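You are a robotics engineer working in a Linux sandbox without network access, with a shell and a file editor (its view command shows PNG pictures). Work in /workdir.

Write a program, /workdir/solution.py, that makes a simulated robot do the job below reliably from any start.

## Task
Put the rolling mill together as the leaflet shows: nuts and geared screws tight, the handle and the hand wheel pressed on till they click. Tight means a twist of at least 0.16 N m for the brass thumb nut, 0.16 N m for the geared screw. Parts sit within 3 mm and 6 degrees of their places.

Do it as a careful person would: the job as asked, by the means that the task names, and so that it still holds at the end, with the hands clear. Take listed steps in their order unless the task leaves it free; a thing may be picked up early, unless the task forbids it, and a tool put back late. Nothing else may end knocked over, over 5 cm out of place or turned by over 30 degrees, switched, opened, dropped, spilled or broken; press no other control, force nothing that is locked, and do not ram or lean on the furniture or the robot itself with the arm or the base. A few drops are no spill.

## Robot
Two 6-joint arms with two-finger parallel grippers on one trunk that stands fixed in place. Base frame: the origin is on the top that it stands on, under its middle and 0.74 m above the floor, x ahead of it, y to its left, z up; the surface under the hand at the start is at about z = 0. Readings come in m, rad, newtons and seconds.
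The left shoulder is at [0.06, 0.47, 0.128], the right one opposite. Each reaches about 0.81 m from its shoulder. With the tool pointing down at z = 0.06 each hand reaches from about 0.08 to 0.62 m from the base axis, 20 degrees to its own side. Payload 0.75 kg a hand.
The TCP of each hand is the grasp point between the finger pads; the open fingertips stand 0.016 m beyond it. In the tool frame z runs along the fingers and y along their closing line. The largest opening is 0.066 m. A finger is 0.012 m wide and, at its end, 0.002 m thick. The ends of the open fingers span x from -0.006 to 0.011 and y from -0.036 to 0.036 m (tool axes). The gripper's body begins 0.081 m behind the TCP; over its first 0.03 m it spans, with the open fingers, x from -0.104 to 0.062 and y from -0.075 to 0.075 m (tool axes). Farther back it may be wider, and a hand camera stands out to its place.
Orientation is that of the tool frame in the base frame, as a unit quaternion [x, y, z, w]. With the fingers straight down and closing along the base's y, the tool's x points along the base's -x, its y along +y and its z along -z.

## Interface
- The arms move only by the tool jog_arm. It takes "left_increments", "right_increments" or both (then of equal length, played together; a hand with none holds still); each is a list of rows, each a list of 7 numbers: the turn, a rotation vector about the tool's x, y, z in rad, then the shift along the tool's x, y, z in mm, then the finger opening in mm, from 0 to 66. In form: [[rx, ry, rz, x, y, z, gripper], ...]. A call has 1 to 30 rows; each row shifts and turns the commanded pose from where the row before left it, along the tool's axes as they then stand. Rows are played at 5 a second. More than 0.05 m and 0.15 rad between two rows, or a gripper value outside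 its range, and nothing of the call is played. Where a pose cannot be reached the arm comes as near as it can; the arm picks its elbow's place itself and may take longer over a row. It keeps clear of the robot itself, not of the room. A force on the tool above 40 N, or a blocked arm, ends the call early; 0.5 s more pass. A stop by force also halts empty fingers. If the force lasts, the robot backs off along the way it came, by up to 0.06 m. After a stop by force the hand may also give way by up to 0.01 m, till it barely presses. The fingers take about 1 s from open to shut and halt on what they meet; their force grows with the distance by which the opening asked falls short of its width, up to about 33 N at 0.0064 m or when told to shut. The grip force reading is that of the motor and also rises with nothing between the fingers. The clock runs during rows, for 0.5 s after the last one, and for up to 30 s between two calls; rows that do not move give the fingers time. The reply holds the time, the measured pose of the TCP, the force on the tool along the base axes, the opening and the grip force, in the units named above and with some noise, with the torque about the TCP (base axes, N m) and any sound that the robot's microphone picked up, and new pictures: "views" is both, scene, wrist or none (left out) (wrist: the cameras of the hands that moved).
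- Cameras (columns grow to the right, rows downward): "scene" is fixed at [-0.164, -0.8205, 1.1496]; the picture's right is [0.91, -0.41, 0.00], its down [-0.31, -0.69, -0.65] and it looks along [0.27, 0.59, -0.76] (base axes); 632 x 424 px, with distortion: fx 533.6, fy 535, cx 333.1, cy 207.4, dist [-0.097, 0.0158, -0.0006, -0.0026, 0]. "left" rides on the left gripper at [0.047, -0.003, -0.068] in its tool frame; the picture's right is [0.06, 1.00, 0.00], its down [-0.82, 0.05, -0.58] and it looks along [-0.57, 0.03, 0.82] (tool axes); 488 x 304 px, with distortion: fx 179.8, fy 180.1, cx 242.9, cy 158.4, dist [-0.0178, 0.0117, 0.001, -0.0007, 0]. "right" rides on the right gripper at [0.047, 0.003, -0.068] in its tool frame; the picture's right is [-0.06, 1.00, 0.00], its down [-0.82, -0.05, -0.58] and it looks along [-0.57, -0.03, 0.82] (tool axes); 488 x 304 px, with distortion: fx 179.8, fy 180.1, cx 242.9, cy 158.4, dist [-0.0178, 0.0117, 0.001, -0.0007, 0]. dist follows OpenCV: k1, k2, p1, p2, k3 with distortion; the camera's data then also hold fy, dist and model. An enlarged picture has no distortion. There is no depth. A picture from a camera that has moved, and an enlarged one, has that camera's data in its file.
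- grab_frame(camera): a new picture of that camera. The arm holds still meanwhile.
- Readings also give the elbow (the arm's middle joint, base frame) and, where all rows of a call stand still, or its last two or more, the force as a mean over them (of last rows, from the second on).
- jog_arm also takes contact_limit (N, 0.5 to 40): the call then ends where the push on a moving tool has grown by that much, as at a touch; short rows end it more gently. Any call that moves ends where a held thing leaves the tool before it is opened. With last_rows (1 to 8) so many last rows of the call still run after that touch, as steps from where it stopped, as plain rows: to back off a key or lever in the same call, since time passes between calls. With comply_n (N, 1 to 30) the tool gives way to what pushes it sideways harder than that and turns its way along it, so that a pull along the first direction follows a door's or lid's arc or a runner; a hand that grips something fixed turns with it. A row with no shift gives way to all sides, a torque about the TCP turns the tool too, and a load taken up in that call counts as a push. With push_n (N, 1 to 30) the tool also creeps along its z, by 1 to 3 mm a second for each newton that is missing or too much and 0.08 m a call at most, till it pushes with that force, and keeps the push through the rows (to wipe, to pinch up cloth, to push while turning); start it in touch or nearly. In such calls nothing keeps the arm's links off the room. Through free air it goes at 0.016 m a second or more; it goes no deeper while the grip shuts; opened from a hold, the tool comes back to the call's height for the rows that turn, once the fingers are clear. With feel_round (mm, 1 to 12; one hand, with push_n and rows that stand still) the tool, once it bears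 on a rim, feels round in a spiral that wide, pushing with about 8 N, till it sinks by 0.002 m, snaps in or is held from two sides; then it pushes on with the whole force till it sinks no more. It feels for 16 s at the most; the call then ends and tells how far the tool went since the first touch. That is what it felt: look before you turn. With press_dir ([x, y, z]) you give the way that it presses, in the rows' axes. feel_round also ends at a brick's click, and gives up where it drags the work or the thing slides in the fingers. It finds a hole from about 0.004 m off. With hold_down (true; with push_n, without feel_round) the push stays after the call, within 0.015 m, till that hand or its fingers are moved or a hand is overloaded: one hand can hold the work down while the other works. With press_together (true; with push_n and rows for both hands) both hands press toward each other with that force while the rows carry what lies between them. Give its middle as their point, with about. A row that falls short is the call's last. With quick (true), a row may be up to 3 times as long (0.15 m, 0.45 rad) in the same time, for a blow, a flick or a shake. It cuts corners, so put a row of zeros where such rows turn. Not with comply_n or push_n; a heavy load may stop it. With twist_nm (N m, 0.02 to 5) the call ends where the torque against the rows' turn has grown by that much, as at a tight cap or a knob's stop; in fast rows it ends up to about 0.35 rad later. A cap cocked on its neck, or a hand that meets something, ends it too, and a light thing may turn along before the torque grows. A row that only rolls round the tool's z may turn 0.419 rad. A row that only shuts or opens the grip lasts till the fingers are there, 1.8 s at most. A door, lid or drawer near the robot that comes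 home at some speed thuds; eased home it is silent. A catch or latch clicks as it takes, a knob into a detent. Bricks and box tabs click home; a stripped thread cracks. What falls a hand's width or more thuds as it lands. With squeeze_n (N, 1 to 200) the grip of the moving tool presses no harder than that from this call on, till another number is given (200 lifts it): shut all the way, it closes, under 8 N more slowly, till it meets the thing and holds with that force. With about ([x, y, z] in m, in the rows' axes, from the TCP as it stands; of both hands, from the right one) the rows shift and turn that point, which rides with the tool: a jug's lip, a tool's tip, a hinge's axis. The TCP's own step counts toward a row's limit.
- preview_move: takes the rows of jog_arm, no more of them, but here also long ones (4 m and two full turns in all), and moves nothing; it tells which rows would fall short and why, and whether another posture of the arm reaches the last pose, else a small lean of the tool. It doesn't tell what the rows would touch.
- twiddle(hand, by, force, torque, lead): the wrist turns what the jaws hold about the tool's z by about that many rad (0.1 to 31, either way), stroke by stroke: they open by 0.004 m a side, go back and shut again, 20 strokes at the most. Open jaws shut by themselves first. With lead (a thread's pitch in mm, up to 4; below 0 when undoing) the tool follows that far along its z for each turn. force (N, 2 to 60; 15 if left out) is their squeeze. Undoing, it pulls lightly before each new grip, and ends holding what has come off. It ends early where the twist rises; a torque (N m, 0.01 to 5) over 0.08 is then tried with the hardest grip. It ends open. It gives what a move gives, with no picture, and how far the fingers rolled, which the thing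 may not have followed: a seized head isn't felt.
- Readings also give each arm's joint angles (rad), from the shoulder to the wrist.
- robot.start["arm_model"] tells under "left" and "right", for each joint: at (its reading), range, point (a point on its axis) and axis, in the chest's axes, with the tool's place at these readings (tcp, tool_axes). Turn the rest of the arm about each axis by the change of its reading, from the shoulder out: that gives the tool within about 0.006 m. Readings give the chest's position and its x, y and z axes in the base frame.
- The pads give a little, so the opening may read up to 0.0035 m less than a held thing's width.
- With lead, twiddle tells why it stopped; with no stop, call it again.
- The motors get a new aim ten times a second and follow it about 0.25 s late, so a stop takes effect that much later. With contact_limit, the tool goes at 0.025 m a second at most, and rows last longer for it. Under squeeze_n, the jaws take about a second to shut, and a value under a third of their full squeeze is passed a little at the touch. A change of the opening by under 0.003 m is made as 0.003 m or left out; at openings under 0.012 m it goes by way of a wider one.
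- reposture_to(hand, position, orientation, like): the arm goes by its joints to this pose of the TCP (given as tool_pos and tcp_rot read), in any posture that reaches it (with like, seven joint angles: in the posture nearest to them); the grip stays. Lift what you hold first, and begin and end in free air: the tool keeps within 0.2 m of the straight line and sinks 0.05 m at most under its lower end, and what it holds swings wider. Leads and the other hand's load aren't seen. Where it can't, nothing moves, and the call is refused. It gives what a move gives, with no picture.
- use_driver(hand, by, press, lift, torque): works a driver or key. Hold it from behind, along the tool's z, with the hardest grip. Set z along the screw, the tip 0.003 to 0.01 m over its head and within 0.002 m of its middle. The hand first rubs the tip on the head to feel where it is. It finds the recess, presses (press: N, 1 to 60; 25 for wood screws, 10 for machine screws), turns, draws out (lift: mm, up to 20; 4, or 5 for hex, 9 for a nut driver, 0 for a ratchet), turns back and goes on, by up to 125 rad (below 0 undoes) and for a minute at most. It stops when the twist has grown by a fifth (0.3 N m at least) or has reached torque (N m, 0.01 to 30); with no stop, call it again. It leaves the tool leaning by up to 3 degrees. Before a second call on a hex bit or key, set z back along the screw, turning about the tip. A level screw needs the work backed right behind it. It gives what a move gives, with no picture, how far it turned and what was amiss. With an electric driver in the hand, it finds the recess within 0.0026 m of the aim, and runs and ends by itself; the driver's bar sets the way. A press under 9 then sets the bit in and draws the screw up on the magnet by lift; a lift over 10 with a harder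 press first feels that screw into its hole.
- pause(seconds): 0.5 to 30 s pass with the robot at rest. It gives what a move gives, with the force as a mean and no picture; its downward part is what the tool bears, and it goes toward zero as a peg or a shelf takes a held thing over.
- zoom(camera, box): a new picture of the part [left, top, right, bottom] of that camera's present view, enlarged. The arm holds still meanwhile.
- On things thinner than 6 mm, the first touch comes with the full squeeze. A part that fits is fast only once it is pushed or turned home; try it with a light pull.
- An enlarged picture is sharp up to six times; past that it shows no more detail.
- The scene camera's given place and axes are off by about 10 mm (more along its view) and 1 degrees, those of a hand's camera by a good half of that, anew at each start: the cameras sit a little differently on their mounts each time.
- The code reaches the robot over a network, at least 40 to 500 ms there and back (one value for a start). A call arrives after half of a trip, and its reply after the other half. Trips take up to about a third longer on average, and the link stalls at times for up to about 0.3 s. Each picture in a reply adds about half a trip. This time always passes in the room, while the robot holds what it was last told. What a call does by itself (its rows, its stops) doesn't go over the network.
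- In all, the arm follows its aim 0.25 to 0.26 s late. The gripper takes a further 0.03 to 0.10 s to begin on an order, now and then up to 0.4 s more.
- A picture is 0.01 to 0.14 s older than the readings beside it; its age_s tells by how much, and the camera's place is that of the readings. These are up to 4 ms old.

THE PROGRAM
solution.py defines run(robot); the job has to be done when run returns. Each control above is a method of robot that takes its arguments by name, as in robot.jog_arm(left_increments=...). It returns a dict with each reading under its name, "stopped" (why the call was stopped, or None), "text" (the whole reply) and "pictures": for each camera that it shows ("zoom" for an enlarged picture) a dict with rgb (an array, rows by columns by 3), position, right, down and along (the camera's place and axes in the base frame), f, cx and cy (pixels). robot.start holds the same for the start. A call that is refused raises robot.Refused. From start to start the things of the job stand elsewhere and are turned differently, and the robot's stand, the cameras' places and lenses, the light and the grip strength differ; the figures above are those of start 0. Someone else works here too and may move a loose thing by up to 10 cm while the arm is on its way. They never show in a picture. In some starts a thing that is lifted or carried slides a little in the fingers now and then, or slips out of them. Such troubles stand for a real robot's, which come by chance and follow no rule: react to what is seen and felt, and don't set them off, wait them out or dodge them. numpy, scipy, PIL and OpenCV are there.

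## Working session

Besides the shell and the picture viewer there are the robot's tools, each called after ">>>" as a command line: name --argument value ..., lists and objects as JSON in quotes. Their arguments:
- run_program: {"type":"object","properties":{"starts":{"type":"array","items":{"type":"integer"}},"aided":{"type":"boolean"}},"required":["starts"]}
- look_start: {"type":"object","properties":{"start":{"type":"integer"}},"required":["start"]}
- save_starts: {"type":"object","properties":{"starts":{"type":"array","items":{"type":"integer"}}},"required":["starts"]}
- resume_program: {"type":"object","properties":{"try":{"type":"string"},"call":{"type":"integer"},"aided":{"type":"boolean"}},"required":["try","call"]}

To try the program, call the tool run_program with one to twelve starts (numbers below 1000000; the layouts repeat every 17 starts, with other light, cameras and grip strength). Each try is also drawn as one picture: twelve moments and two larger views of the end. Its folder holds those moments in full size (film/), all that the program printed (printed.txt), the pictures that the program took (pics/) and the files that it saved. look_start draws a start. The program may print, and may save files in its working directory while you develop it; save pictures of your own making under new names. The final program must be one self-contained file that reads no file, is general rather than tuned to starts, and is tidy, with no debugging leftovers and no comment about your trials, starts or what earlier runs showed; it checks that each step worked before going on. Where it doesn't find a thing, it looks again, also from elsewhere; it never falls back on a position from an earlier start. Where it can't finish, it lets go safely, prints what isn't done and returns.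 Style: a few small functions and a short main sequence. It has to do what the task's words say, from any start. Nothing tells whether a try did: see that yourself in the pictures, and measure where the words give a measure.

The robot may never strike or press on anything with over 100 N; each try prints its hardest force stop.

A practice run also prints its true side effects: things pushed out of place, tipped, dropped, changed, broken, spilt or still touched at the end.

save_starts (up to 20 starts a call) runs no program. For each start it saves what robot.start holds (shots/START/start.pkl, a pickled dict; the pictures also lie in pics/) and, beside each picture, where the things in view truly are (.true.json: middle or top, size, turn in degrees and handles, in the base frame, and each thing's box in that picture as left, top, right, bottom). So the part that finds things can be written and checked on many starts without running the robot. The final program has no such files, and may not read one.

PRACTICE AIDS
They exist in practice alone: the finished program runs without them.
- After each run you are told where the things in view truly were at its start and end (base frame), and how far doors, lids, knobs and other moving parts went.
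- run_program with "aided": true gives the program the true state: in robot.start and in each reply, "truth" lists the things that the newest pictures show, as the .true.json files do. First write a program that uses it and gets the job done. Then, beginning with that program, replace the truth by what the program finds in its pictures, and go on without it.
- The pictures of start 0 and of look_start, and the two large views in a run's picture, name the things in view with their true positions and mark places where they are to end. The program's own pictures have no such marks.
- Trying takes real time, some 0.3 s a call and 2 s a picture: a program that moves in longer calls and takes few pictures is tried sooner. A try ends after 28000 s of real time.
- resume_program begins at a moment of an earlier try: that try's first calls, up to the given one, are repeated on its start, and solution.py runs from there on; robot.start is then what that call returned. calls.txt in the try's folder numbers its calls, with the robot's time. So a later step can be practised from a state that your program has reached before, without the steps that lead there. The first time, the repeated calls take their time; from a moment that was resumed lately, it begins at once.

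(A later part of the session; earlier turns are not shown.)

>>> run_program --starts '[0,1,2,7,13,14]'

```text
start 0: the program ran to its end; ended at 2849 s after 1228 calls; force stops 0; side effects: none; picture: runs/022_start0/film.png
truly, at the start (base frame, m): mill frame middle [0.279, 0.048, 0.073], turned -95.0 degrees; short bronze bearing middle [0.15, 0.169, 0.011], turned 75.0 degrees; tall bronze bearing middle [0.424, -0.039, 0.018], turned -80.0 degrees; black pressure block middle [0.142, 0.228, 0.009], turned -108.0 degrees; short bronze bearing middle [0.188, 0.521, 0.011], turned 25.0 degrees; tall bronze bearing middle [0.406, 0.106, 0.018], turned 41.0 degrees; black pressure block middle [0.522, 0.302, 0.009], turned 99.0 degrees; plain roller middle [0.383, 0.304, 0.032], turned -180.0 degrees; grooved roller middle [0.445, 0.317, 0.032], turned -180.0 degrees; gear guard middle [0.276, 0.413, 0.058], turned -90.0 degrees; feed table middle [0.374, -0.431, 0.033], turned -95.0 degrees; red bridge middle [0.432, -0.157, 0.03], turned -90.0 degrees; mill washer middle [0.281, -0.197, 0.018], turned -90.0 degrees; mill washer middle [0.239, -0.197, 0.018], turned -90.0 degrees; brass gear middle [0.142, -0.237, 0.015], turned 160.0 degrees; brass thumb nut middle [0.276, -0.239, 0.016], turned -83.0 degrees
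truly, at the end (base frame, m): mill frame middle [0.279, 0.048, 0.073], turned -95.0 degrees; tall bronze bearing middle [0.275, 0.0, 0.074], turned -95.0 degrees; short bronze bearing middle [0.275, 0.0, 0.045], turned 85.0 degrees; tall bronze bearing middle [0.284, 0.096, 0.074], turned 85.0 degrees; black pressure block middle [0.275, 0.001, 0.1], turned 85.0 degrees; plain roller middle [0.279, 0.041, 0.057], turned 175.0 degrees; grooved roller middle [0.28, 0.055, 0.09], turned 175.0 degrees; gear guard middle [0.285, 0.122, 0.063], turned -94.0 degrees; feed table middle [0.238, 0.051, 0.047], turned 85.0 degrees; red bridge middle [0.279, 0.048, 0.139], turned -95.0 degrees; brass gear middle [0.279, 0.047, 0.165], turned 150.0 degrees; brass thumb nut middle [0.301, -0.002, 0.137], turned -156.0 degrees; geared screw middle [0.284, 0.096, 0.136], turned 55.0 degrees; brass thumb nut middle [0.257, 0.098, 0.137], turned 126.0 degrees; geared screw middle [0.275, 0.0, 0.136], turned 127.0 degrees; black tee handle middle [0.2, -0.015, 0.009], turned 99.0 degrees

start 1: the program ran to its end; ended at 1580 s after 874 calls; force stops 0; side effects: none; picture: runs/022_start1/film.png
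truly, at the start (base frame, m): mill frame middle [0.303, 0.03, 0.073], turned -89.0 degrees; short bronze bearing middle [0.403, 0.079, 0.011], turned -36.0 degrees; tall bronze bearing middle [0.441, 0.156, 0.018], turned -98.0 degrees; black pressure block middle [0.323, 0.254, 0.018], turned 6.0 degrees; short bronze bearing middle [0.122, 0.152, 0.011], turned -12.0 degrees; tall bronze bearing middle [0.277, 0.284, 0.027], turned -13.0 degrees; black pressure block middle [0.135, 0.049, 0.009], turned 132.0 degrees; plain roller middle [0.379, 0.308, 0.032], turned 177.0 degrees; grooved roller middle [0.441, 0.319, 0.032], turned 177.0 degrees; gear guard middle [0.277, 0.423, 0.058], turned -93.0 degrees; feed table middle [0.503, -0.417, 0.033], turned 72.0 degrees; red bridge middle [0.429, -0.175, 0.03], turned -90.0 degrees; mill washer middle [0.278, -0.215, 0.018], turned -90.0 degrees; mill washer middle [0.236, -0.215, 0.018], turned -90.0 degrees; brass gear middle [0.281, -0.411, 0.015], turned -88.0 degrees; brass thumb nut middle [0.191, -0.014, 0.007], turned 31.0 degrees
truly, at the end (base frame, m): mill frame middle [0.302, 0.03, 0.073], turned -89.0 degrees; short bronze bearing middle [0.302, 0.079, 0.045], turned -89.0 degrees; tall bronze bearing middle [0.302, 0.079, 0.074], turned -89.0 degrees; black pressure block middle [0.304, -0.018, 0.1], turned 91.0 degrees; short bronze bearing middle [0.304, -0.018, 0.045], turned 91.0 degrees; tall bronze bearing middle [0.304, -0.018, 0.074], turned 91.0 degrees; plain roller middle [0.303, 0.025, 0.057], turned 1.0 degrees; grooved roller middle [0.303, 0.038, 0.09], turned -179.0 degrees; gear guard middle [0.301, 0.105, 0.063], turned -89.0 degrees; feed table middle [0.261, 0.03, 0.047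], turned -89.0 degrees; red bridge middle [0.303, 0.031, 0.139], turned -89.0 degrees; brass gear middle [0.303, 0.031, 0.165], turned -29.0 degrees; brass thumb nut middle [0.276, 0.078, 0.137], turned 22.0 degrees; geared screw middle [0.302, 0.078, 0.136], turned 129.0 degrees; brass thumb nut middle [0.329, -0.018, 0.137], turned -27.0 degrees; geared screw middle [0.304, -0.017, 0.136], turned 99.0 degrees

start 2: the program ran to its end; ended at 1156 s after 517 calls; force stops 1, the hardest at 46 N; side effects: none; picture: runs/022_start2/film.png
truly, at the start (base frame, m): mill frame middle [0.291, 0.032, 0.073], turned -89.0 degrees; short bronze bearing middle [0.151, 0.048, 0.011], turned -105.0 degrees; tall bronze bearing middle [0.16, 0.169, 0.018], turned -37.0 degrees; black pressure block middle [0.376, 0.521, 0.009], turned -8.0 degrees; short bronze bearing middle [0.533, 0.325, 0.011], turned -140.0 degrees; tall bronze bearing middle [0.403, -0.01, 0.018], turned 78.0 degrees; black pressure block middle [0.419, 0.116, 0.009], turned -140.0 degrees; plain roller middle [0.386, 0.318, 0.032], turned -178.0 degrees; grooved roller middle [0.448, 0.333, 0.032], turned -178.0 degrees; gear guard middle [0.277, 0.424, 0.058], turned -88.0 degrees; feed table middle [0.555, -0.349, 0.033], turned 37.0 degrees; red bridge middle [0.42, -0.165, 0.03], turned -88.0 degrees; mill washer middle [0.27, -0.21, 0.018], turned -88.0 degrees; mill washer middle [0.228, -0.211, 0.018], turned -88.0 degrees; brass thumb nut middle [0.444, 0.05, 0.007], turned -102.0 degrees; geared screw middle [0.185, -0.017, 0.026], turned 179.0 degrees
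truly, at the end (base frame, m): mill frame middle [0.291, 0.032, 0.073], turned -89.0 degrees; tall bronze bearing middle [0.292, -0.017, 0.074], turned 91.0 degrees; black pressure block middle [0.292, -0.017, 0.1], turned -89.0 degrees; short bronze bearing middle [0.292, -0.017, 0.045], turned -89.0 degrees; tall bronze bearing middle [0.291, 0.08, 0.074], turned 91.0 degrees; black pressure block middle [0.29, 0.08, 0.1], turned -89.0 degrees; plain roller middle [0.291, 0.024, 0.057], turned -179.0 degrees; grooved roller middle [0.291, 0.039, 0.09], turned -179.0 degrees; gear guard middle [0.292, 0.106, 0.145], turned 92.0 degrees; feed table middle [0.249, 0.03, 0.047], turned -89.0 degrees; red bridge middle [0.42, -0.165, 0.03], turned -88.0 degrees; mill washer middle [0.27, -0.21, 0.018], turned -88.0 degrees; mill washer middle [0.228, -0.211, 0.018], turned -88.0 degrees; brass gear middle [0.191, -0.406, 0.015], turned -95.0 degrees; brass thumb nut middle [0.444, 0.05, 0.007], turned -102.0 degrees; geared screw middle [0.089, -0.03, 0.026], turned 7.0 degrees

start 7: the program ran to its end; ended at 1627 s after 865 calls; force stops 1, the hardest at 40 N; side effects: none; picture: runs/022_start7/film.png
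truly, at the start (base frame, m): mill frame middle [0.304, 0.04, 0.073], turned -90.0 degrees; short bronze bearing middle [0.519, 0.322, 0.011], turned 150.0 degrees; tall bronze bearing middle [0.168, -0.023, 0.018], turned 37.0 degrees; black pressure block middle [0.221, 0.317, 0.018], turned -5.0 degrees; short bronze bearing middle [0.109, 0.132, 0.011], turned -130.0 degrees; tall bronze bearing middle [0.452, 0.104, 0.018], turned 3.0 degrees; black pressure block middle [0.283, 0.532, 0.009], turned -10.0 degrees; plain roller middle [0.381, 0.29, 0.032], turned 180.0 degrees; grooved roller middle [0.443, 0.303, 0.032], turned 180.0 degrees; gear guard middle [0.274, 0.4, 0.058], turned -90.0 degrees; feed table middle [0.412, -0.44, 0.033], turned -172.0 degrees; red bridge middle [0.429, -0.175, 0.03], turned -90.0 degrees; mill washer middle [0.278, -0.215, 0.018], turned -90.0 degrees; mill washer middle [0.236, -0.215, 0.018], turned -90.0 degrees; brass gear middle [0.253, -0.403, 0.015], turned 86.0 degrees; brass thumb nut middle [0.093, -0.225, 0.007], turned -140.0 degrees
truly, at the end (base frame, m): mill frame middle [0.304, 0.04, 0.073], turned -90.0 degrees; short bronze bearing middle [0.304, -0.008, 0.045], turned 90.0 degrees; tall bronze bearing middle [0.305, -0.008, 0.074], turned -90.0 degrees; black pressure block middle [0.304, 0.089, 0.1], turned 90.0 degrees; tall bronze bearing middle [0.304, 0.089, 0.074], turned 90.0 degrees; black pressure block middle [0.304, -0.008, 0.1], turned -90.0 degrees; plain roller middle [0.305, 0.035, 0.057], turned -180.0 degrees; grooved roller middle [0.304, 0.048, 0.09], turned -180.0 degrees; gear guard middle [0.304, 0.115, 0.063], turned -90.0 degrees; feed table middle [0.262, 0.04, 0.047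], turned 90.0 degrees; red bridge middle [0.304, 0.04, 0.139], turned -90.0 degrees; mill washer middle [0.278, 0.088, 0.129], turned -45.0 degrees; brass gear middle [0.304, 0.04, 0.165], turned 122.0 degrees; geared screw middle [0.304, -0.008, 0.136], turned 140.0 degrees; brass thumb nut middle [0.278, 0.088, 0.137], turned 45.0 degrees; geared screw middle [0.304, 0.088, 0.136], turned 131.0 degrees

start 13: the program ran to its end; ended at 2308 s after 1027 calls; force stops 0; side effects: none; picture: runs/022_start13/film.png
truly, at the start (base frame, m): mill frame middle [0.307, 0.036, 0.073], turned -96.0 degrees; short bronze bearing middle [0.461, -0.035, 0.011], turned 162.0 degrees; tall bronze bearing middle [0.303, 0.241, 0.027], turned -21.0 degrees; black pressure block middle [0.454, 0.059, 0.009], turned 124.0 degrees; short bronze bearing middle [0.368, 0.543, 0.011], turned 111.0 degrees; tall bronze bearing middle [0.385, 0.45, 0.027], turned 16.0 degrees; black pressure block middle [0.195, 0.091, 0.009], turned 147.0 degrees; plain roller middle [0.389, 0.313, 0.032], turned 178.0 degrees; grooved roller middle [0.451, 0.324, 0.032], turned 178.0 degrees; gear guard middle [0.286, 0.426, 0.058], turned -92.0 degrees; red bridge middle [0.458, -0.199, 0.03], turned 86.0 degrees; mill washer middle [0.278, -0.215, 0.018], turned -90.0 degrees; mill washer middle [0.236, -0.215, 0.018], turned -90.0 degrees; brass gear middle [0.26, -0.396, 0.015], turned 15.0 degrees; brass thumb nut middle [0.113, 0.08, 0.007], turned -104.0 degrees; geared screw middle [0.343, -0.376, 0.026], turned -176.0 degrees
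truly, at the end (base frame, m): mill frame middle [0.307, 0.036, 0.073], turned -96.0 degrees; tall bronze bearing middle [0.313, 0.085, 0.074], turned 84.0 degrees; black pressure block middle [0.303, -0.012, 0.1], turned 84.0 degrees; short bronze bearing middle [0.303, -0.012, 0.045], turned 84.0 degrees; tall bronze bearing middle [0.303, -0.012, 0.074], turned 84.0 degrees; plain roller middle [0.308, 0.031, 0.057], turned 174.0 degrees; grooved roller middle [0.309, 0.042, 0.09], turned 174.0 degrees; gear guard middle [0.315, 0.11, 0.063], turned -95.0 degrees; feed table middle [0.266, 0.041, 0.047], turned -96.0 degrees; red bridge middle [0.307, 0.037, 0.139], turned 84.0 degrees; mill washer middle [0.286, 0.087, 0.129], turned -56.0 degrees; brass gear middle [0.307, 0.037, 0.165], turned 60.0 degrees; brass thumb nut middle [0.286, 0.087, 0.137], turned -69.0 degrees; geared screw middle [0.302, -0.011, 0.136], turned -150.0 degrees; geared screw middle [0.312, 0.084, 0.136], turned 52.0 degrees; black tee handle middle [0.307, 0.037, 0.183], turned 81.0 degrees

start 14: the program ran to its end; ended at 1575 s after 840 calls; force stops 3, the hardest at 45 N; side effects: none; picture: runs/022_start14/film.png
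truly, at the start (base frame, m): mill frame middle [0.304, 0.04, 0.073], turned -90.0 degrees; short bronze bearing middle [0.097, 0.267, 0.011], turned 103.0 degrees; tall bronze bearing middle [0.438, 0.424, 0.027], turned 66.0 degrees; black pressure block middle [0.472, 0.19, 0.018], turned 11.0 degrees; short bronze bearing middle [0.416, 0.054, 0.011], turned 75.0 degrees; tall bronze bearing middle [0.154, 0.192, 0.018], turned 127.0 degrees; black pressure block middle [0.191, 0.112, 0.009], turned -60.0 degrees; plain roller middle [0.399, 0.303, 0.032], turned 178.0 degrees; grooved roller middle [0.461, 0.315, 0.032], turned 178.0 degrees; gear guard middle [0.295, 0.416, 0.058], turned -92.0 degrees; feed table middle [0.567, -0.25, 0.033], turned -95.0 degrees; red bridge middle [0.429, -0.175, 0.03], turned -90.0 degrees; mill washer middle [0.278, -0.215, 0.018], turned -90.0 degrees; mill washer middle [0.236, -0.215, 0.018], turned -90.0 degrees; brass gear middle [0.141, -0.201, 0.015], turned 96.0 degrees; brass thumb nut middle [0.181, 0.006, 0.007], turned 53.0 degrees
truly, at the end (base frame, m): mill frame middle [0.306, 0.04, 0.073], turned -89.0 degrees; short bronze bearing middle [0.307, -0.008, 0.045], turned -89.0 degrees; tall bronze bearing middle [0.307, -0.008, 0.074], turned 91.0 degrees; black pressure block middle [0.307, -0.008, 0.1], turned 92.0 degrees; short bronze bearing middle [0.305, 0.089, 0.045], turned -89.0 degrees; tall bronze bearing middle [0.305, 0.089, 0.074], turned -89.0 degrees; black pressure block middle [0.305, 0.089, 0.1], turned 91.0 degrees; plain roller middle [0.306, 0.035, 0.057], turned -179.0 degrees; grooved roller middle [0.306, 0.048, 0.09], turned 1.0 degrees; gear guard middle [0.304, 0.114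, 0.063], turned -89.0 degrees; feed table middle [0.264, 0.04, 0.047], turned -89.0 degrees; red bridge middle [0.307, 0.04, 0.139], turned -89.0 degrees; brass gear middle [0.306, 0.04, 0.165], turned 84.0 degrees; brass thumb nut middle [0.279, 0.088, 0.137], turned 67.0 degrees; geared screw middle [0.308, -0.008, 0.136], turned -173.0 degrees; brass thumb nut middle [0.333, -0.007, 0.137], turned -132.0 degrees
```

```bash
cd /workdir/dev; for n in 0 1 2 7 13 14; do echo "== $n"; grep -E "STEP|FAILED|MISHAP|END|no plan|none known|Trace" ../runs/022_start$n/out.txt | sed -E 's/^\[([0-9]+) ([0-9]+)s v([0-9]+)\]/\2s/' | tr '\n' ';' | cut -c1-1500; echo; done; cat ../runs/022_start1/printed.txt | tail -20 | cut -c1-600
```

```text
== 0
169s STEP 0;250s STEP 1;292s MISHAP the short bearing slipped out of the fingers [124.  33. 185.];331s MISHAP the short bearing is not there [212. 225.  97.];371s MISHAP the short bearing is not there [201.  40. 108.];608s STEP 2;658s STEP 3;708s STEP 4;758s STEP 5;808s STEP 6;854s STEP 7;899s STEP 8;959s STEP 9;1006s STEP 10;1051s STEP 11;1103s STEP 12;1151s STEP 13;1387s STEP 14;1598s STEP 15;1712s MISHAP the geared screw is not in the mill [280.  67. 256.];2080s STEP 16;2437s STEP 17;2482s STEP 18;2482s no plan handle [197. -14.   9.] 90;2494s no plan handle [197. -14.   9.] 90;2508s no plan handle [197. -14.   8.] 90;2523s no plan handle [197. -14.   9.] 90;2814s none known;2814s FAILED 18;2848s END 0 0;

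== 1
134s STEP 0;207s STEP 1;252s STEP 2;288s STEP 3;296s MISHAP the tall bearing is not where it was [442. 156.  62.];349s STEP 4;406s STEP 5;444s STEP 6;488s STEP 7;524s STEP 8;574s STEP 9;614s STEP 10;653s STEP 11;690s STEP 12;724s STEP 13;908s STEP 14;1081s STEP 15;1247s STEP 16;1418s STEP 17;1458s STEP 18;1523s STEP 19;1580s END 0 0;

== 2
152s STEP 0;231s STEP 1;269s STEP 2;310s STEP 3;356s STEP 4;401s STEP 5;441s STEP 6;481s STEP 7;519s STEP 8;576s STEP 9;685s MISHAP the gear guard is not in the mill [274. 152. 184.];872s MISHAP the gear guard is not there [ 244. -349.  176.];1122s none known;1122s FAILED 9;1156s END 0 0;

== 7
147s STEP 0;225s STEP 1;265s STEP 2;308s STEP 3;350s STEP 4;400s STEP 5;440s STEP 6;479s STEP 7;514s STEP 8;569s STEP 9;608s STEP 10;650s STEP 11;691s STEP 12;728s STEP 13;899s STEP 14;1088s STEP 15;1255s STEP 16;1428s STEP 17;1447s MISHAP the brass gear slipped out of the fingers [ 251. -403.   69.];1500s STEP 18;1569s STEP 19;1627s END 0 0;

== 13
170s STEP 0;289s STEP 1;344s STEP 2;396s STEP 3;444s STEP 4;648s STEP 5;696s STEP 6;742s STEP 7;789s STEP 8;848s STEP 9;893s STEP 10;944s STEP 11;991s STEP 12;1037s STEP 13;1214s STEP 14;1420s STEP 15;1606s STEP 16;1835s STEP 17;1882s STEP 18;2058s MISHAP the handle does not go in [288.  42. 201.];2243s STEP 19;2308s END 0 0;

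== 14
143s STEP 0;222s STEP 1;259s STEP 2;299s STEP 3;343s STEP 4;382s STEP 5;419s STEP 6;456s STEP 7;491s STEP 8;531s STEP 9;572s STEP 10;613s STEP 11;671s STEP 12;706s STEP 13;865s STEP 14;1040s STEP 15;1202s STEP 16;1373s STEP 17;1430s STEP 18;1518s STEP 19;1568s FAILED 19;1575s END 0 0;
```

View /workdir/runs/022_start13/film.png

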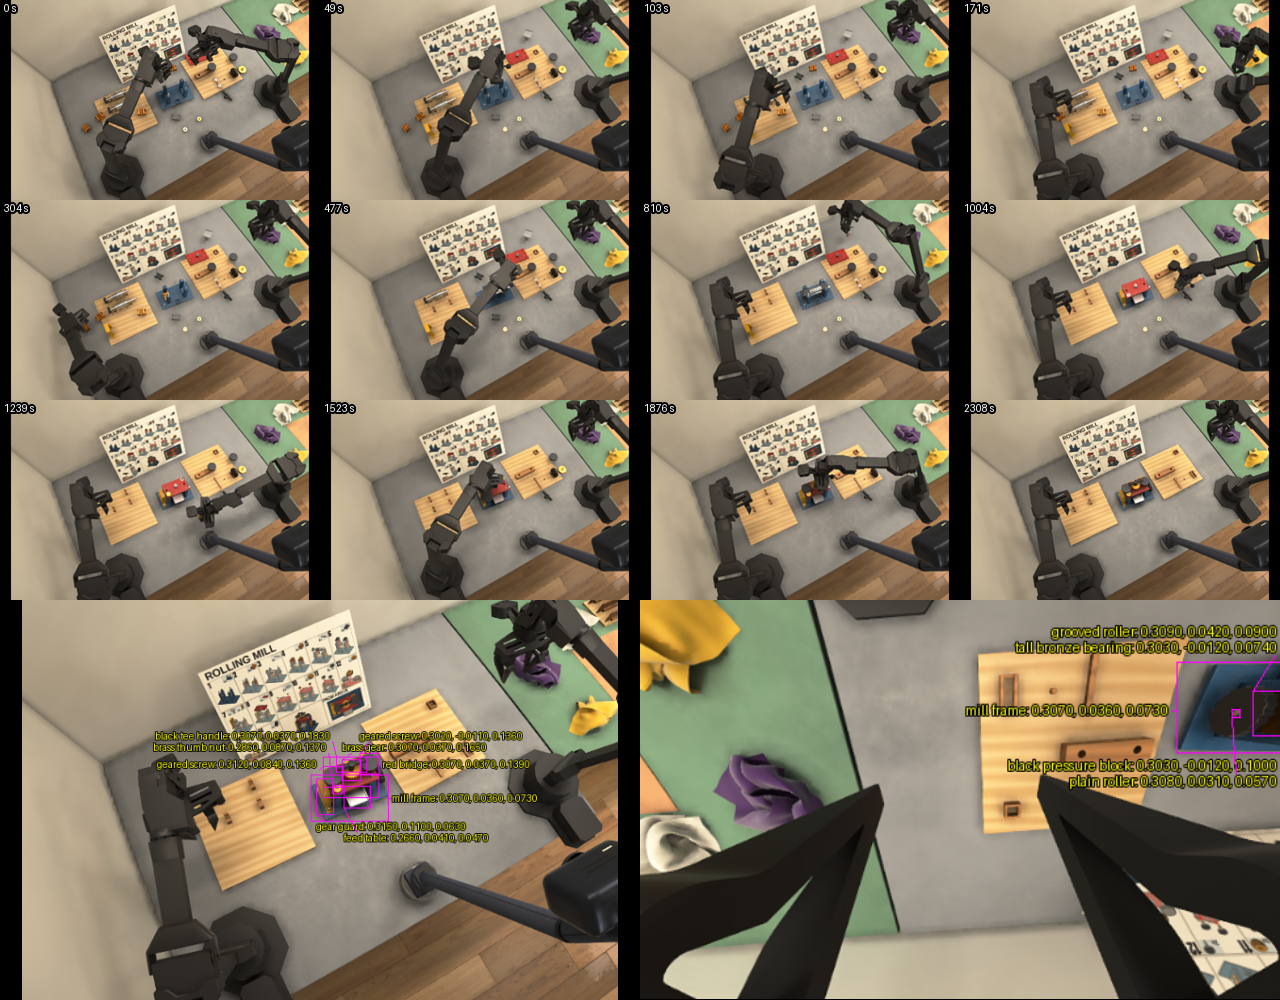

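```bash
cd /workdir/dev; cp ../solution.py old/sol022.py; for n in 0 1 2 7 13 14; do stat -c '%y' ../runs/022_start$n/cp_start.pkl ../runs/022_start$n/out.txt ../runs/022_start$n/film.png | cut -c12-19 | tr '\n' ' '; grep -E "cpu" ../runs/022_start$n/out.txt | awk '{s+=$NF} END {print s}'; done; cat o.sh; awk '/STEP 13/,/STEP 14/' ../runs/022_start1/out.txt | cut -c1-230; awk '/STEP 15/,/STEP 16/' ../runs/022_start1/out.txt | cut -c1-230
```

```text
10:17:47 11:30:18 00:00:00 310.3
10:17:08 10:59:09 00:00:00 59.4
10:17:06 10:41:58 00:00:00 20.1
10:17:40 10:59:57 00:00:00 57.1
10:17:53 11:17:28 00:00:00 73.3
10:17:35 11:01:31 00:00:00 56.6
#!/bin/bash
# o.sh run_start 'from pattern' [lines] [width]
sed -n "/$2/,\$p" /workdir/runs/*${1/_/_start}/out.txt | sed -E 's/np.float64//g; s/ +/ /g; s/\[ /[/g' | cut -c1-${4:-260} | head -${3:-60}
[399 724s v156] STEP 13
[399 724s v156] PLAN thumb nut [188. -15.   7.] left 0.8 w 21.6 tilt 8 7 drop 7.5 direct
[402 736s v157]   identify thumb nut ('thumb nut', 0.75, array([0.06, 0.63, 0.22]), 3)
[405 740s v158]   at part 0.82 [-0.6  0.3  1.3  0.2 -0.1 -0.1] [-0.1  1.2  0.5]
[406 741s v158]   gripped 21.2 of 21.6 force 32.9
[408 744s v159]   in hand True 0.86 21.2 [ 0.   0.6  1.3 -1.   0.4 -0. ]
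[412 751s v161]   look (True, True) mill 0.76 [ 1.5 -0.4  0.  -0.3 -0.2  0. ] load 0.7 [-0.   0.3  0.6  0.8 -0.3 -0. ] [-1.59 -1.4  29.22]
[413 753s v161]   near [-0.26  0.13 19.51] 0.16
[414 755s v161]   sink [-0.42 -0.7   9.28] to 9 [-0.4  0.7  2.2]
[419 763s v163]      guesses [(0.63, [-0.3, 0.1, -0.5]), (0.37, [0.2, -0.5, 8.6]), (0.36, [0.2, -0.5, 8.8])]
[419 763s v163]   inspect 0.63 [ 0.08  0.11 -0.48] 3.7
[423 778s v164]   over left True 0.77 [-0.8 -0.7  0.1 -1.5 -3.3  0. ]
[427 786s v164]   stroke [0.5 0.  0.3] 5.2 False w 21.2 twist 0.02 [ 0.66  0.44 -1.82]
[432 796s v164]   stroke [-1.1  0.2  0.4] 10.4 False w 21.2 twist 0.02 [-0.38  0.88 -1.11]
[437 805s v164]   stroke [-1.4  0.2 -0.8] 15.6 False w 21.2 twist -0.01 [0.54 0.67 0.01]
[444 818s v164]   stroke [ 0.8 -0.6 -0.3] 20.7 False w 21.2 twist 0.04 [1.73 0.23 0.57]
[450 829s v164]   stroke [ 0.1 -0.1 -1.5] 25.9 False w 21.2 twist 0.01 [ 0.67  0.33 -0.45]
[455 839s v164]   stroke [-0.2 -0.1  2.6] 31.1 False w 21.2 twist 0.04 [-0.95  1.33 -3.45]
[461 852s v164]   stroke [-0.8  0.1  2.5] 36.3 False w 21.2 twist 0.03 [ 0.2   0.59 -3.27]
[470 874s v164]    > jog_arm stopped in row 8 (left hand): the torque grew by the amount asked; the commanded pose is now the measured one
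[470 874s v164]   stroke [ 0.6 -0.2  0.3] 39.9 True w 21.2 twist -0.06 [ 0.32  1.7  -1.84]
[493 895s v164]   pulled 0.06 [0.18, 0.17, 0.22, 0.23, 0.23, 0.22, 0.17, 0.22, 0.13, 0.15, 0.12, 0.07, 0.08, 0.04, 0.09, 0.16] 20.9
[493 895s v164]   stroke [ 0.8  1.1 -0.3] 40.5 True w 20.9 twist 0.16 [0.77 2.62 0.29]
[500 902s v164]   pulled 0.0 [0.28] 21.2
[500 902s v164]   stroke [ 0.5 -0.2 -0.2] 40.5 True w 21.2 twist 0.28 [-0.02 -0.68  0.27]
[505 908s v166]      guesses [(0.77, [0.4, 0.1, -0.3]), (0.77, [-0.0, 0.2, 0.5]), (0.32, [-0.7, 0.1, 9.1]), (0.32, [-0.9, 0.2, 10.2]), (0.31, [-1.0, 0.1, 10.5])]
[505 908s v166]   inspect 0.77 [ 0.   -0.11 -0.3 ] 4.0
[505 908s v166] checkpoint 13
[505 908s v166] cpu 2.8
[505 908s v166] STEP 14
[605 1081s v176] STEP 15
[605 1081s v176] PLAN geared screw [173. -92.  26.] left 0.1 w 46.6 tilt 8 8 drop 9.5 direct
[608 1093s v177]   identify geared screw ('geared screw', 0.8, array([0.35, 1.03, 0.27]), 1)
[611 1097s v178]   at part 0.82 [ 0.2  0.2  2.2  0.2  0.1 -0.1] [ 1.3 -7.5 -0.7]
[612 1099s v178]   gripped 45.7 of 46.6 force 32.7
[614 1102s v179]   in hand True 0.73 45.7 [-0.5  0.5  0.4  1.1  0.7 -0. ]
[618 1108s v181]   look (True, True) mill 0.71 [ 0.3  0.1 -0.8  0.3 -0.2  0.2] load 0.79 [ 0.3 -0.8 -0.2 -0.9 -0.3  0. ] [ 0.19  2.54 34.63]
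[619 1110s v181]   near [-0.65 -0.2  31.15] 0.37
[620 1112s v181]   near [-0.64 -0.   21.48] 0.25
[621 1114s v181]   sink [-0.51  0.16 10.73] to 11 [-0.7  1.9  8.5]
[626 1121s v183]      guesses [(0.82, [0.2, 0.4, -0.1]), (0.81, [-0.0, 0.6, 0.4]), (0.37, [-0.1, 0.5, 10.1])]
[626 1121s v183]   inspect 0.82 [-0.48 -0.24 -0.12] 0.3
[629 1128s v184]   over left True 0.84 [-0.6 -0.5  0.4  0.1  0.3  0. ]
[634 1138s v184]   stroke [1.  0.6 0.2] 5.2 False w 46.4 twist 0.03 [0.43 0.36 1.35]
[640 1150s v184]   stroke [-0.1  1.   0.2] 10.4 False w 46.1 twist 0.0 [-0.06  0.45 -2.92]
[646 1163s v184]   stroke [ 0.4 -0.8  0.4] 15.6 False w 46.1 twist 0.0 [0.63 0.28 1.7 ]
[652 1176s v184]   stroke [ 0.4 -0.3 -0.1] 20.7 False w 46.4 twist 0.01 [ 1.1  -0.08 -1.96]
[657 1188s v184]   stroke [-0.1 -1.   1.7] 25.9 False w 46.4 twist 0.06 [ 0.35  0.39 -3.08]
[664 1202s v184]   stroke [ 0.7  0.4 -0.9] 31.1 False w 46.1 twist 0.04 [0.43 0.41 0.41]
[672 1220s v184]   stroke [0.7 0.2 0.7] 36.3 False w 46.4 twist 0.02 [ 0.64  0.18 -1.42]
[678 1232s v184]    > jog_arm stopped in row 13 (left hand): the torque grew by the amount asked; the commanded pose is now the measured one
[678 1232s v184]   stroke [-0.   0.   0.4] 37.4 True w 46.4 twist -0.14 [-0.84  0.26 -0.41]
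[688 1241s v184]   pulled 0.0 [0.18, 0.2, 0.21, 0.24, 0.25, 0.27] 45.7
[688 1241s v184]   stroke [-0.2  0.6  0.1] 37.6 True w 45.7 twist 0.27 [-0.05  0.32 -0.12]
[693 1247s v186]      guesses [(0.87, [0.0, 0.2, -0.1]), (0.87, [-0.3, 0.3, 0.3]), (0.41, [-0.0, 0.1, 10.8]), (0.4, [0.0, 0.4, 11.4]), (0.37, [1.4, -0.8, 13.6])]
[693 1247s v186]   inspect 0.87 [-0.11 -0.27 -0.1 ] 0.4
[693 1247s v186] checkpoint 15
[693 1247s v186] cpu 5.2
[693 1247s v186] STEP 16
```

```bash
cd /workdir/dev; awk '/STEP 17/,/END/' ../runs/022_start1/out.txt | cut -c1-260; cat ../runs/022_start1/printed.txt | tail -5 | cut -c1-1500; tail -3 ../runs/022_start1/calls.txt
```

```text
[786 1418s v196] STEP 17
[786 1418s v196] PLAN brass gear [ 278. -411.   15.] right 0.7 w 17.6 tilt 15 15 drop 0.0 direct
[788 1426s v197]   identify brass gear ('brass gear', 0.85, array([ 0.14, -0.02,  0.28]), 0)
[791 1430s v198]   at part 0.82 [-0.1 -0.3 -0.5 -0.1  0.  -0.2] [-4.  -1.6 11.3]
[792 1432s v198]   gripped 17.3 of 17.6 force 33.3
[794 1435s v199]   in hand True 0.87 17.3 [ 0.   0.9  0.5  0.3 -0.  -0. ]
[799 1444s v201]   look (True, True) mill 0.66 [ 0.5  0.  -0.6  0.3 -0.4  0.6] load 0.84 [ 0.1  0.2  0.2 -0.2 -0.1 -0. ] [-0.15  0.65 22.61]
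[800 1447s v201]   near [-0.86  1.21 12.85] 0.16
[801 1449s v201]   sink [-0.92  1.33 11.26] to 3 [3.  4.7 7.7]
[802 1453s v201]    > jog_arm the right tool went since the first touch: [-0.0013, -0.0012, -0.0105] stopped in row 2 (right hand): it sank and bears again, or is held from two sides; the commanded pose is now the measured one
[802 1453s v201]   felt [ 0.56 -0.08  0.79] [ 0.1 -0.7  2. ]
[807 1458s v203]      guesses [(0.82, [0.2, 0.2, -0.1]), (0.37, [0.5, -0.0, 10.5]), (0.81, [0.0, 0.5, 0.4])]
[807 1458s v203]   inspect 0.82 [ 0.28 -0.27 -0.08] 0.6
[807 1458s v203] checkpoint 17
[807 1458s v203] cpu 2.7
[807 1458s v203] STEP 18
[807 1458s v203] PLAN handle [ 145. -192.    8.] right 6.9 w 17 tilt 15 75 drop 2.5 direct
[809 1465s v204]   identify handle ('handle', 0.94, array([-0.13,  0.01,  0.67]), 90)
[814 1472s v205]   at part 0.83 [-0.3  0.2 -0.7 -0.   0.  -0. ] [-1.   0.5 -2.3]
[815 1473s v205]   gripped 16.9 of 17 force 33.0
[817 1476s v206]   in hand True 0.71 16.9 [ 0.1  0.9  0.8 -5.9  1.  -0.3]
[821 1484s v208]   look (True, True) mill 0.68 [-1.2 -2.5 -0.2 -0.1  0.4 -0.2] load 0.74 [-0.4  0.5 -0.1 -0.5  0.9  0.6] [-0.79  0.79 22.35]
[822 1486s v208]   near [ 0.19 -0.56 13.24] 0.54
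[823 1488s v208]   sink [ 0.09 -0.23  4.4 ] to 4 [-0.6  0.1  2.2]
[828 1494s v210]   wide look 0.78
[829 1494s v211]      guesses [(0.8, [0.7, 0.3, -0.1]), (0.34, [0.1, 0.4, 3.0]), (0.44, [0.9, -0.5, 9.6])]
[829 1494s v211]   inspect 0.8 [-0.4  -0.12 -0.15] 2.7
[833 1506s v212]   over left True 0.86 [-0.4 -1.6  0.7 -0.6  1.7 -1.9]
[836 1512s v212]    > jog_arm 
[836 1512s v212]   pressed 12 [301.82  28.3  214.7 ] [ 0.8  0.3 13.2] False
[837 1514s v212]    > jog_arm 
[837 1514s v212]   pressed 16 [301.7   28.47 214.62] [ 0.4 -0.5 18.5] False
[838 1516s v212]    > jog_arm 
[838 1516s v212]   pressed 20 [301.62  28.66 214.61] [-0.4  1.  22.8] False
[839 1518s v212]    > jog_arm heard: snap
[839 1518s v212]   pressed 24 [301.17  29.13 213.64] [-1.   1.2 27.5] True
[843 1523s v214]   wide look 0.68
[844 1523s v215]      guesses [(0.83, [0.3, 0.7, 2.1]), (0.84, [0.3, 0.9, 2.5]), (0.49, [0.6, 1.6, 3.1]), (0.35, [0.3, -0.0, 15.0])]
[844 1523s v215]   inspect 0.84 [-0.39 -0.67  2.47] 4.3
[844 1523s v215] checkpoint 18
[844 1523s v215] cpu 5.4
[844 1523s v215] STEP 19
[844 1523s v215] PLAN hand wheel [ 255. -322.   37.] right 1.2 w 55.6 tilt 17 25 drop 1.5 direct
[847 1535s v216]   identify hand wheel ('hand wheel', 0.79, array([0.48, 0.3 , 0.3 ]), 91)
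[852 1542s v217]   at part 0.81 [-0.8 -2.  -1.9  0.2 -0.3  0. ] [ 2.3  0.8 -2. ]
[853 1543s v217]   gripped 54.4 of 55.6 force 32.8
[855 1546s v218]   in hand True 0.84 54.0 [-0.1  0.4  0.4  0.4  0.2  0. ]
[859 1552s v220]   look (True, True) mill 0.79 [ 0.4  0.6  1.6  0.1  0.  -0.3] load 0.87 [-0.  -0.   0.1  0.   0.1  0. ] [31.7  -0.06 -2.53]
[860 1554s v220]   near [31.08  0.06 -1.26] 0.31
[861 1556s v220]   near [22.25 -0.19  0.88] 0.27
[862 1558s v220]   sink [12.4   0.02 -0.21] to 12.5 [-2.1 -3.6 -0.8]
[863 1559s v220]   sink [ 1.78  0.98 -0.49] to 0.0 [-1.6 -5.8  0.5]
[864 1561s v220]    > jog_arm 
[864 1561s v220]   pressed 12 [297.85 -55.43  69.75] [ -7.2 -14.9   8.7] False
[865 1564s v220]    > jog_arm 
[865 1564s v220]   pressed 16 [297.97 -55.25  69.6 ] [-10.1 -20.7   9.7] False
[866 1566s v220]    > jog_arm 
[866 1566s v220]   pressed 20 [297.99 -55.02  69.49] [-12.4 -25.5   9.7] False
[867 1568s v220]    > jog_arm heard: snap
[867 1568s v220]   pressed 24 [297.97 -53.2   69.16] [-14.7 -30.3  13.5] True
[867 1568s v220]   wheel at [-1.06  1.73 -2.12]
[872 1574s v222]      guesses [(0.88, [-1.1, 0.2, -0.0]), (0.88, [-0.9, 0.0, 0.1]), (0.41, [-1.2, -0.1, 10.7]), (0.37, [-1.0, -0.5, 10.8]), (0.28, [0.6, -0.5, 13.9])]
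[872 1574s v222]   inspect 0.88 [-0.01  1.16  0.22] 0.4
[872 1574s v222] checkpoint 19
[872 1574s v222] cpu 3.9
[874 1580s v222] END 0 0
872 1574.0 s zoom
873 1576.5 s jog_arm
874 1579.9 s jog_arm
```

```bash
cd /workdir/dev; ./o.sh 022_14 'STEP 18' 70 230; echo; ./o.sh 022_7 'STEP 18' 70 200 | grep -E "pressed|inspect|guesses|wheel at|stopped|heard"
```

```text
[773 1430s v199] STEP 18
[773 1430s v199] PLAN handle [270. -374. 14.] right 8.5 w 17 tilt 44 75 drop 2.5 direct
[776 1440s v200] identify handle ('handle', 0.92, array([-1.17, 1.78, 0.05]), 119)
[779 1445s v201] at part 0.83 [0.8 -0.5 -1.1 -0.2 0.6 0.3] [-4.5 -7.2 18.3]
[780 1446s v201] gripped 16.9 of 17 force 32.1
[782 1449s v202] in hand True 0.7 16.9 [0.2 -0.4 0.3 -1.7 0.6 -0.5]
[787 1462s v204] look (True, True) mill 0.69 [0.1 0.3 0.1 0.1 0.1 -0.2] load 0.7 [-0.3 -0.5 0.1 0.5 -0.2 -0.3] [-0.06 -1.04 21.54]
[788 1464s v204] near [0.45 -0.04 12.09] 0.38
[789 1466s v204] sink [0.52 -0.15 5.03] to 4 [-0.1 1.6 4. ]
[790 1467s v204] sink [0.35 -0.06 5.04] to 1.0 [-1.6 -4.1 4.1]
[791 1484s v204] > jog_arm the right tool went since the first touch: [0.0008, 0.0003, -0.0001]
[791 1484s v204] felt [-0.91 0.74 4.96] [0.7 3.1 7.9]
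[796 1490s v206] guesses [(0.81, [-0.5, 1.2, -0.4]), (0.33, [-0.2, -0.7, 10.7]), (0.34, [-0.3, -1.0, 10.7])]
[796 1490s v206] inspect 0.81 [0.2 -0.34 -0.39] 4.1
[800 1500s v207] over left True 0.87 [0.8 -1.1 -0. -3. -0.2 1.7]
[803 1506s v207] > jog_arm 
[803 1506s v207] pressed 12 [298.69 37.01 214.21] [0.4 -3.3 12.7] False
[804 1508s v207] > jog_arm 
[804 1508s v207] pressed 16 [298.8 36.9 214.2] [1.4 -2. 17.2] False
[805 1510s v207] > jog_arm 
[805 1510s v207] pressed 20 [298.7 37.07 214.11] [0.5 -1. 22.4] False
[806 1513s v207] > jog_arm heard: snap
[806 1513s v207] pressed 24 [298.59 37.56 213.17] [-1.1 1.2 26.9] True
[810 1518s v209] wide look 0.7
[811 1518s v210] guesses [(0.84, [-0.1, 0.5, 1.6]), (0.83, [-0.1, 0.7, 2.0]), (0.82, [-0.1, 1.0, 2.4]), (0.56, [-0.0, 1.5, 2.9])]
[811 1518s v210] inspect 0.84 [-0.18 -0.25 1.61] 2.8
[811 1518s v210] checkpoint 18
[811 1518s v210] cpu 5.3
[811 1518s v210] STEP 19
[811 1518s v210] PLAN hand wheel [252. -322. 36.] right 1.2 w 55.6 tilt 16 25 drop 1.5 direct
[814 1529s v211] identify hand wheel ('hand wheel', 0.78, array([0.85, 2.42, 0.01]), 91)
[817 1534s v212] at part 0.8 [-0.9 0.8 0.3 -0.1 -0.1 -0. ] [0.3 0.9 1.4]
[818 1536s v212] gripped 54.8 of 55.6 force 31.6
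[820 1538s v213] in hand True 0.83 54.8 [-0.1 -0.6 -0.6 0.3 -0.1 -0. ]
[824 1545s v215] look (True, True) mill 0.65 [-1.1 -0.2 0.5 -0.1 -0.3 -0.3] load 0.83 [0. -0.2 0.2 -0.1 0.2 -0. ] [32.81 0.9 0.04]
[825 1548s v215] near [22.48 -0.37 0. ] 0.2
[826 1550s v215] sink [12.59 -0.33 -0.25] to 12.5 [-2.2 -4.4 -0.7]
[827 1551s v215] sink [1.68 0.52 -1.02] to 0.0 [-2.3 -6.6 -1.7]
[828 1554s v215] > jog_arm 
[828 1554s v215] pressed 12 [294.35 -44.25 66.09] [-7.1 -12.7 7.5] False
[829 1556s v215] > jog_arm 
[829 1556s v215] pressed 16 [294.54 -44.06 66.01] [-8.2 -17.1 10.1] False
[830 1558s v215] > jog_arm 
[830 1558s v215] pressed 20 [295.3 -41.97 64.86] [-10.9 -23.7 8. ] False
[831 1560s v215] > jog_arm stops so far: 1, the hardest at 40 N stopped in row 7 (right hand): the force on the tool passed its limit at 40 N (the readings are from after the stop); the commanded pose is now the measured one
[831 1560s v215] pressed 24 [296.14 -38.76 62.95] [-2.9 -4.1 5. ] False
[832 1562s v215] > jog_arm stops so far: 2, the hardest at 44 N stopped in row 4 (right hand): the force on the tool passed its limit at 44 N (the readings are from after the stop); the commanded pose is now the measured one
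[832 1562s v215] pressed 28 [296.43 -39.11 64.41] [-1.9 -5.4 6. ] False
[833 1563s v215] > jog_arm stops so far: 3, the hardest at 45 N stopped in row 4 (right hand): the force on the tool passed its limit at 45 N (the readings are from after the stop); the commanded pose is now the measured one
[833 1563s v215] pressed 30 [297.72 -40.64 65.3 ] [-2.5 -7.5 4.9] False
[833 1563s v215] wheel at [-2.18 4.71 -3.24]
[838 1568s v217] guesses [(0.81, [-0.1, 0.2, 2.6]), (0.81, [-0.1, 0.0, 2.7]), (0.8, [-0.1, -0.1, 2.8]), (0.35, [-0.3, -0.2, 13.8]), (0.35, [-0.2, -0.2, 13.9])]
[838 1568s v217] inspect 0.81 [2.65 0.23 -0.18] 0.5
[838 1568s v217] FAILED 19
[838 1568s v217] checkpoint 19
[838 1568s v217] cpu 3.8
[840 1575s v217] END 0 0

[822 1538s v210] guesses [(0.79, [-0.1, -0.6, -0.4]), (0.47, [-0.6, 0.3, 9.9]), (0.47, [-0.5, 0.3, 9.9])]
[822 1538s v210] inspect 0.79 [-0.15 -0.14 -0.42] 2.0
[830 1557s v211] pressed 12 [305.83 34.06 214.89] [0.1 -1.4 14.7] False
[831 1559s v211] pressed 16 [305.69 34.23 214.98] [-0.1 -1.7 17.4] False
[832 1561s v211] pressed 20 [305.53 34.32 214.98] [-0.9 -0.2 21.4] False
[833 1563s v211] > jog_arm heard: snap
[833 1563s v211] pressed 24 [305.2 34.57 214.07] [-0.6 0. 27.7] True
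[837 1569s v213] guesses [(0.91, [0.2, 0.7, 1.7]), (0.89, [-0.0, 0.9, 2.1]), (0.88, [-0.2, 1.1, 2.6]), (0.51, [0.2, 1.2, 3.5])]
[837 1569s v213] inspect 0.91 [0.29 0.26 1.67] 1.9
[855 1606s v218] pressed 12 [303.2 -45.57 66.68] [-5.8 -13.3 7.9] False
[856 1608s v218] pressed 16 [303.59 -45.46 66.56] [-7.6 -16.6 9.2] False
[857 1611s v218] pressed 20 [303.9 -44.02 65.56] [-11.8 -24.4 9.6] False
[858 1613s v218] > jog_arm heard: snap stops so far: 1, the hardest at 40 N stopped in row 8 (right hand): the force on the tool passed its limit at 40 N (the readings are from after the stop); the co
[858 1613s v218] pressed 24 [304.43 -37.94 63.09] [-2.2 -5.8 4.7] True
[858 1613s v218] wheel at [-7.21 3.16 -4.82]
[863 1620s v220] guesses [(0.88, [-1.4, 0.2, -0.1]), (0.88, [-1.4, -0.0, 0.0]), (0.39, [-1.1, -0.4, 10.4]), (0.35, [-1.0, -0.2, 11.1]), (0.24, [0.3, -0.3, 21.8])]
[863 1620s v220] inspect 0.88 [-0.06 1.4 0.35] 0.2
```

```bash
cd /workdir/dev; ./o.sh 022_2 'STEP 9' 60 260
```

```text
[296 576s v120] STEP 9
[296 576s v120] PLAN gear guard [279. 428. 57.] left 0.5 w 44 tilt 0 0 drop 0.0 direct
[299 586s v121] identify gear guard ('gear guard', 0.89, array([-4.16, -0.38, -0.39]), 0)
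[302 590s v122] at part 0.8 [-0. 0. 0.1 -0.1 -0. 0.3] [0.3 -0.1 2. ]
[303 592s v122] gripped 43.3 of 44 force 32.5
[305 594s v123] in hand True 0.8 43.3 [-0. -0.5 0.3 -0.4 0.1 0. ]
[309 602s v125] look (True, True) mill 0.78 [0.8 -0. -1.1 -0.2 -0.4 -0.2] load 0.69 [0. 0. 0. 0. -0. -0.4] [-0.47 -1.15 147.95]
[313 608s v127] wide look 0.16
[314 608s v128] look (False, False) mill 0.01 [0. 0. 0. 0. 0. 0.] load 0.34 [0. 0. 0. 0. 0. 0.] [5.25 0.85 34.29]
[315 611s v128] near [2.77 0.15 31.98] 0.31
[316 613s v128] near [1.72 -0.02 31.79] 0.2
[317 615s v128] near [-0.57 0.05 16.41] 0.18
[318 618s v128] sink [-1.75 -0.23 4.66] to 6 [-1.2 -4. 29.8]
[319 619s v128] > jog_arm stops so far: 1, the hardest at 46 N stopped in row 3 (left hand): the force on the tool passed its limit at 46 N (the readings are from after the stop); the commanded pose is now the measured one
[319 619s v128] sink [-1.83 -0.06 4.69] to -1.5 [-0.2 0.7 3.6]
[320 636s v128] > jog_arm the left tool went since the first touch: [0.0009, -0.0002, 0.0] stops so far: 1, the hardest at 46 N
[320 636s v128] felt [-0.59 0.14 4.89] [-7.4 4.6 7.3]
[322 640s v128] drawn out [-1.53 -0.16 15.28] [-0.5 -4. -11.6]
[325 641s v130] wide look 0.17
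[326 641s v131] look (False, False) mill 0.02 [0. 0. 0. 0. 0. 0.] load 0.2 [0. 0. 0. 0. 0. 0.] [-1.61 0.9 21.29]
[327 645s v131] near [-0.5 1.36 20.8 ] 0.15
[328 647s v131] near [-0.39 1.5 17.15] 0.44
[329 649s v131] sink [-0.37 1.13 9.52] to 6 [-0.9 0.7 1.6]
[330 650s v131] sink [-0.05 1.4 9.28] to 6 [-1.6 0.6 2.2]
[331 652s v131] sink [0.88 2.25 7.7 ] to -1.5 [-3.3 3.4 12.8]
[332 669s v131] > jog_arm the left tool went since the first touch: [-0.0007, -0.0004, -0.0018] stops so far: 1, the hardest at 46 N
[332 669s v131] felt [0.02 2.66 6.1 ] [-1.2 5.9 4. ]
[333 671s v131] > jog_arm stops so far: 1, the hardest at 46 N stopped in row 5 (left hand): the force on the tool changed by as much as was asked; the commanded pose now lies on the row's line, as far along as the tool got
[333 671s v131] drawn out [-1.46 1.67 9.99] [0.8 -3.1 -5.7]
[338 677s v133] guesses [(0.2, [2.8, 0.1, 3.9]), (0.25, [3.6, -3.8, 9.2]), (0.3, [2.9, -2.6, 13.9]), (0.26, [3.8, -1.7, 17.2])]
[341 681s v135] guesses [(0.29, [0.6, -0.8, -0.5]), (0.32, [0.5, -0.5, 5.2]), (0.3, [0.9, -0.8, 8.8]), (0.3, [-1.0, -0.9, 11.3])]
[344 685s v137] guesses [(0.27, [2.6, -0.3, 4.0]), (0.27, [1.1, -0.3, 9.2]), (0.28, [0.9, -0.8, 10.9]), (0.31, [0.3, -1.2, 13.3])]
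[344 685s v137] MISHAP the gear guard is not in the mill [274. 152. 184.]
[350 696s v139] odd gear guard [([301.0, 131.0, 44.0], 0.52, 119), ([379.0, 3.0, 37.0], 0.47, 87), ([291.0, 118.0, 45.0], 0.45, 77), ([261.0, 98.0, 60.0], 0.45, 15), ([297.0, 131.0, 43.0], 0.42, 92)]
[350 696s v139] search 0 []
[355 735s v141] odd gear guard [([343.0, 202.0, 59.0], 0.51, 132), ([274.0, -32.0, 63.0], 0.48, 47), ([283.0, -33.0, 63.0], 0.44, 41), ([302.0, 118.0, 45.0], 0.39, 77), ([303.0, -32.0, 63.0], 0.37, 44)]
[355 735s v141] search 1 []
[404 840s v165] tilted gear guard [248. -351. 57.] 0.7 0.63 16
[404 840s v165] tilted geared screw [89. -28. 26.] 0.69 0.7 179
[404 840s v165] survey 1 [('hand wheel', [255.0, -317.0, 36.0], (0.82), 89), ('geared screw', [338.0, -215.0, 37.0], (0.83), 1), ('washer', [273.0, -210.0, 17.0], (1.0), 0), ('washer', [230.0, -212.0, 17.0], (1.0), 0), ('bridge', [421.0, -165.0, 29.0], (0.96),
[404 840s v165] PLAN gear guard [248. -351. 57.] right 0.0 w 44 tilt 1 0 drop 0.0 [170. 0. 0.]
[406 872s v166] identify gear guard None
[406 872s v166] MISHAP the gear guard is not there [244. -349. 176.]
[412 883s v168] odd gear guard [([223.0, -304.0, 59.0], 0.56, 78), ([230.0, -306.0, 50.0], 0.52, 79), ([361.0, -293.0, 43.0], 0.48, 91), ([361.0, -241.0, 62.0], 0.44, 43), ([361.0, -308.0, 44.0], 0.39, 91)]
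[412 883s v168] search 0 []
[417 920s v170] odd gear guard [([310.0, -330.0, 72.0], 0.45, 45), ([360.0, -309.0, 40.0], 0.33, 90), ([344.0, -314.0, 39.0], 0.32, 78), ([309.0, -316.0, 44.0], 0.29, 135), ([230.0, -198.0, 38.0], 0.0, 89)]
[417 920s v170] search 1 []
[465 1020s v193] odd gear guard [([456.0, 338.0, 46.0], 0.54, 93), ([452.0, 335.0, 43.0], 0.5, 89), ([315.0, 409.0, 27.0], 0.49, 102), ([324.0, 409.0, 33.0], 0.44, 104), ([372.0, 409.0, 36.0], 0.41, 106)]
[465 1020s v193] survey 2 [('hand wheel', [257.0, -317.0, 36.0], (0.8), 90), ('geared screw', [339.0, -214.0, 37.0], (0.78), 1), ('washer', [231.0, -210.0, 17.0], (1.0), 0), ('washer', [272.0, -209.0, 17.0], (1.0), 0), ('bridge', [422.0, -164.0, 29.0], (0.95),
[515 1122s v217] odd gear guard [([227.0, 381.0, 41.0], 0.36, 92), ([437.0, 312.0, 52.0], 0.33, 43), ([232.0, 327.0, 39.0], 0.33, 89), ([438.0, 260.0, 53.0], 0.33, 44), ([297.0, 127.0, 43.0], 0.3, 132)]
[515 1122s v217] survey 3 [('hand wheel', [256.0, -316.0, 36.0], (0.85), 90), ('geared screw', [339.0, -215.0, 36.0], (0.83), 1), ('washer', [231.0, -211.0, 16.0], (1.0), 0), ('washer', [272.0, -210.0, 16.0], (1.0), 0), ('bridge', [422.0, -164.0, 29.0], (0.92)
[515 1122s v217] none known
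[515 1122s v217] FAILED 9
[517 1156s v217] END 0 0
```

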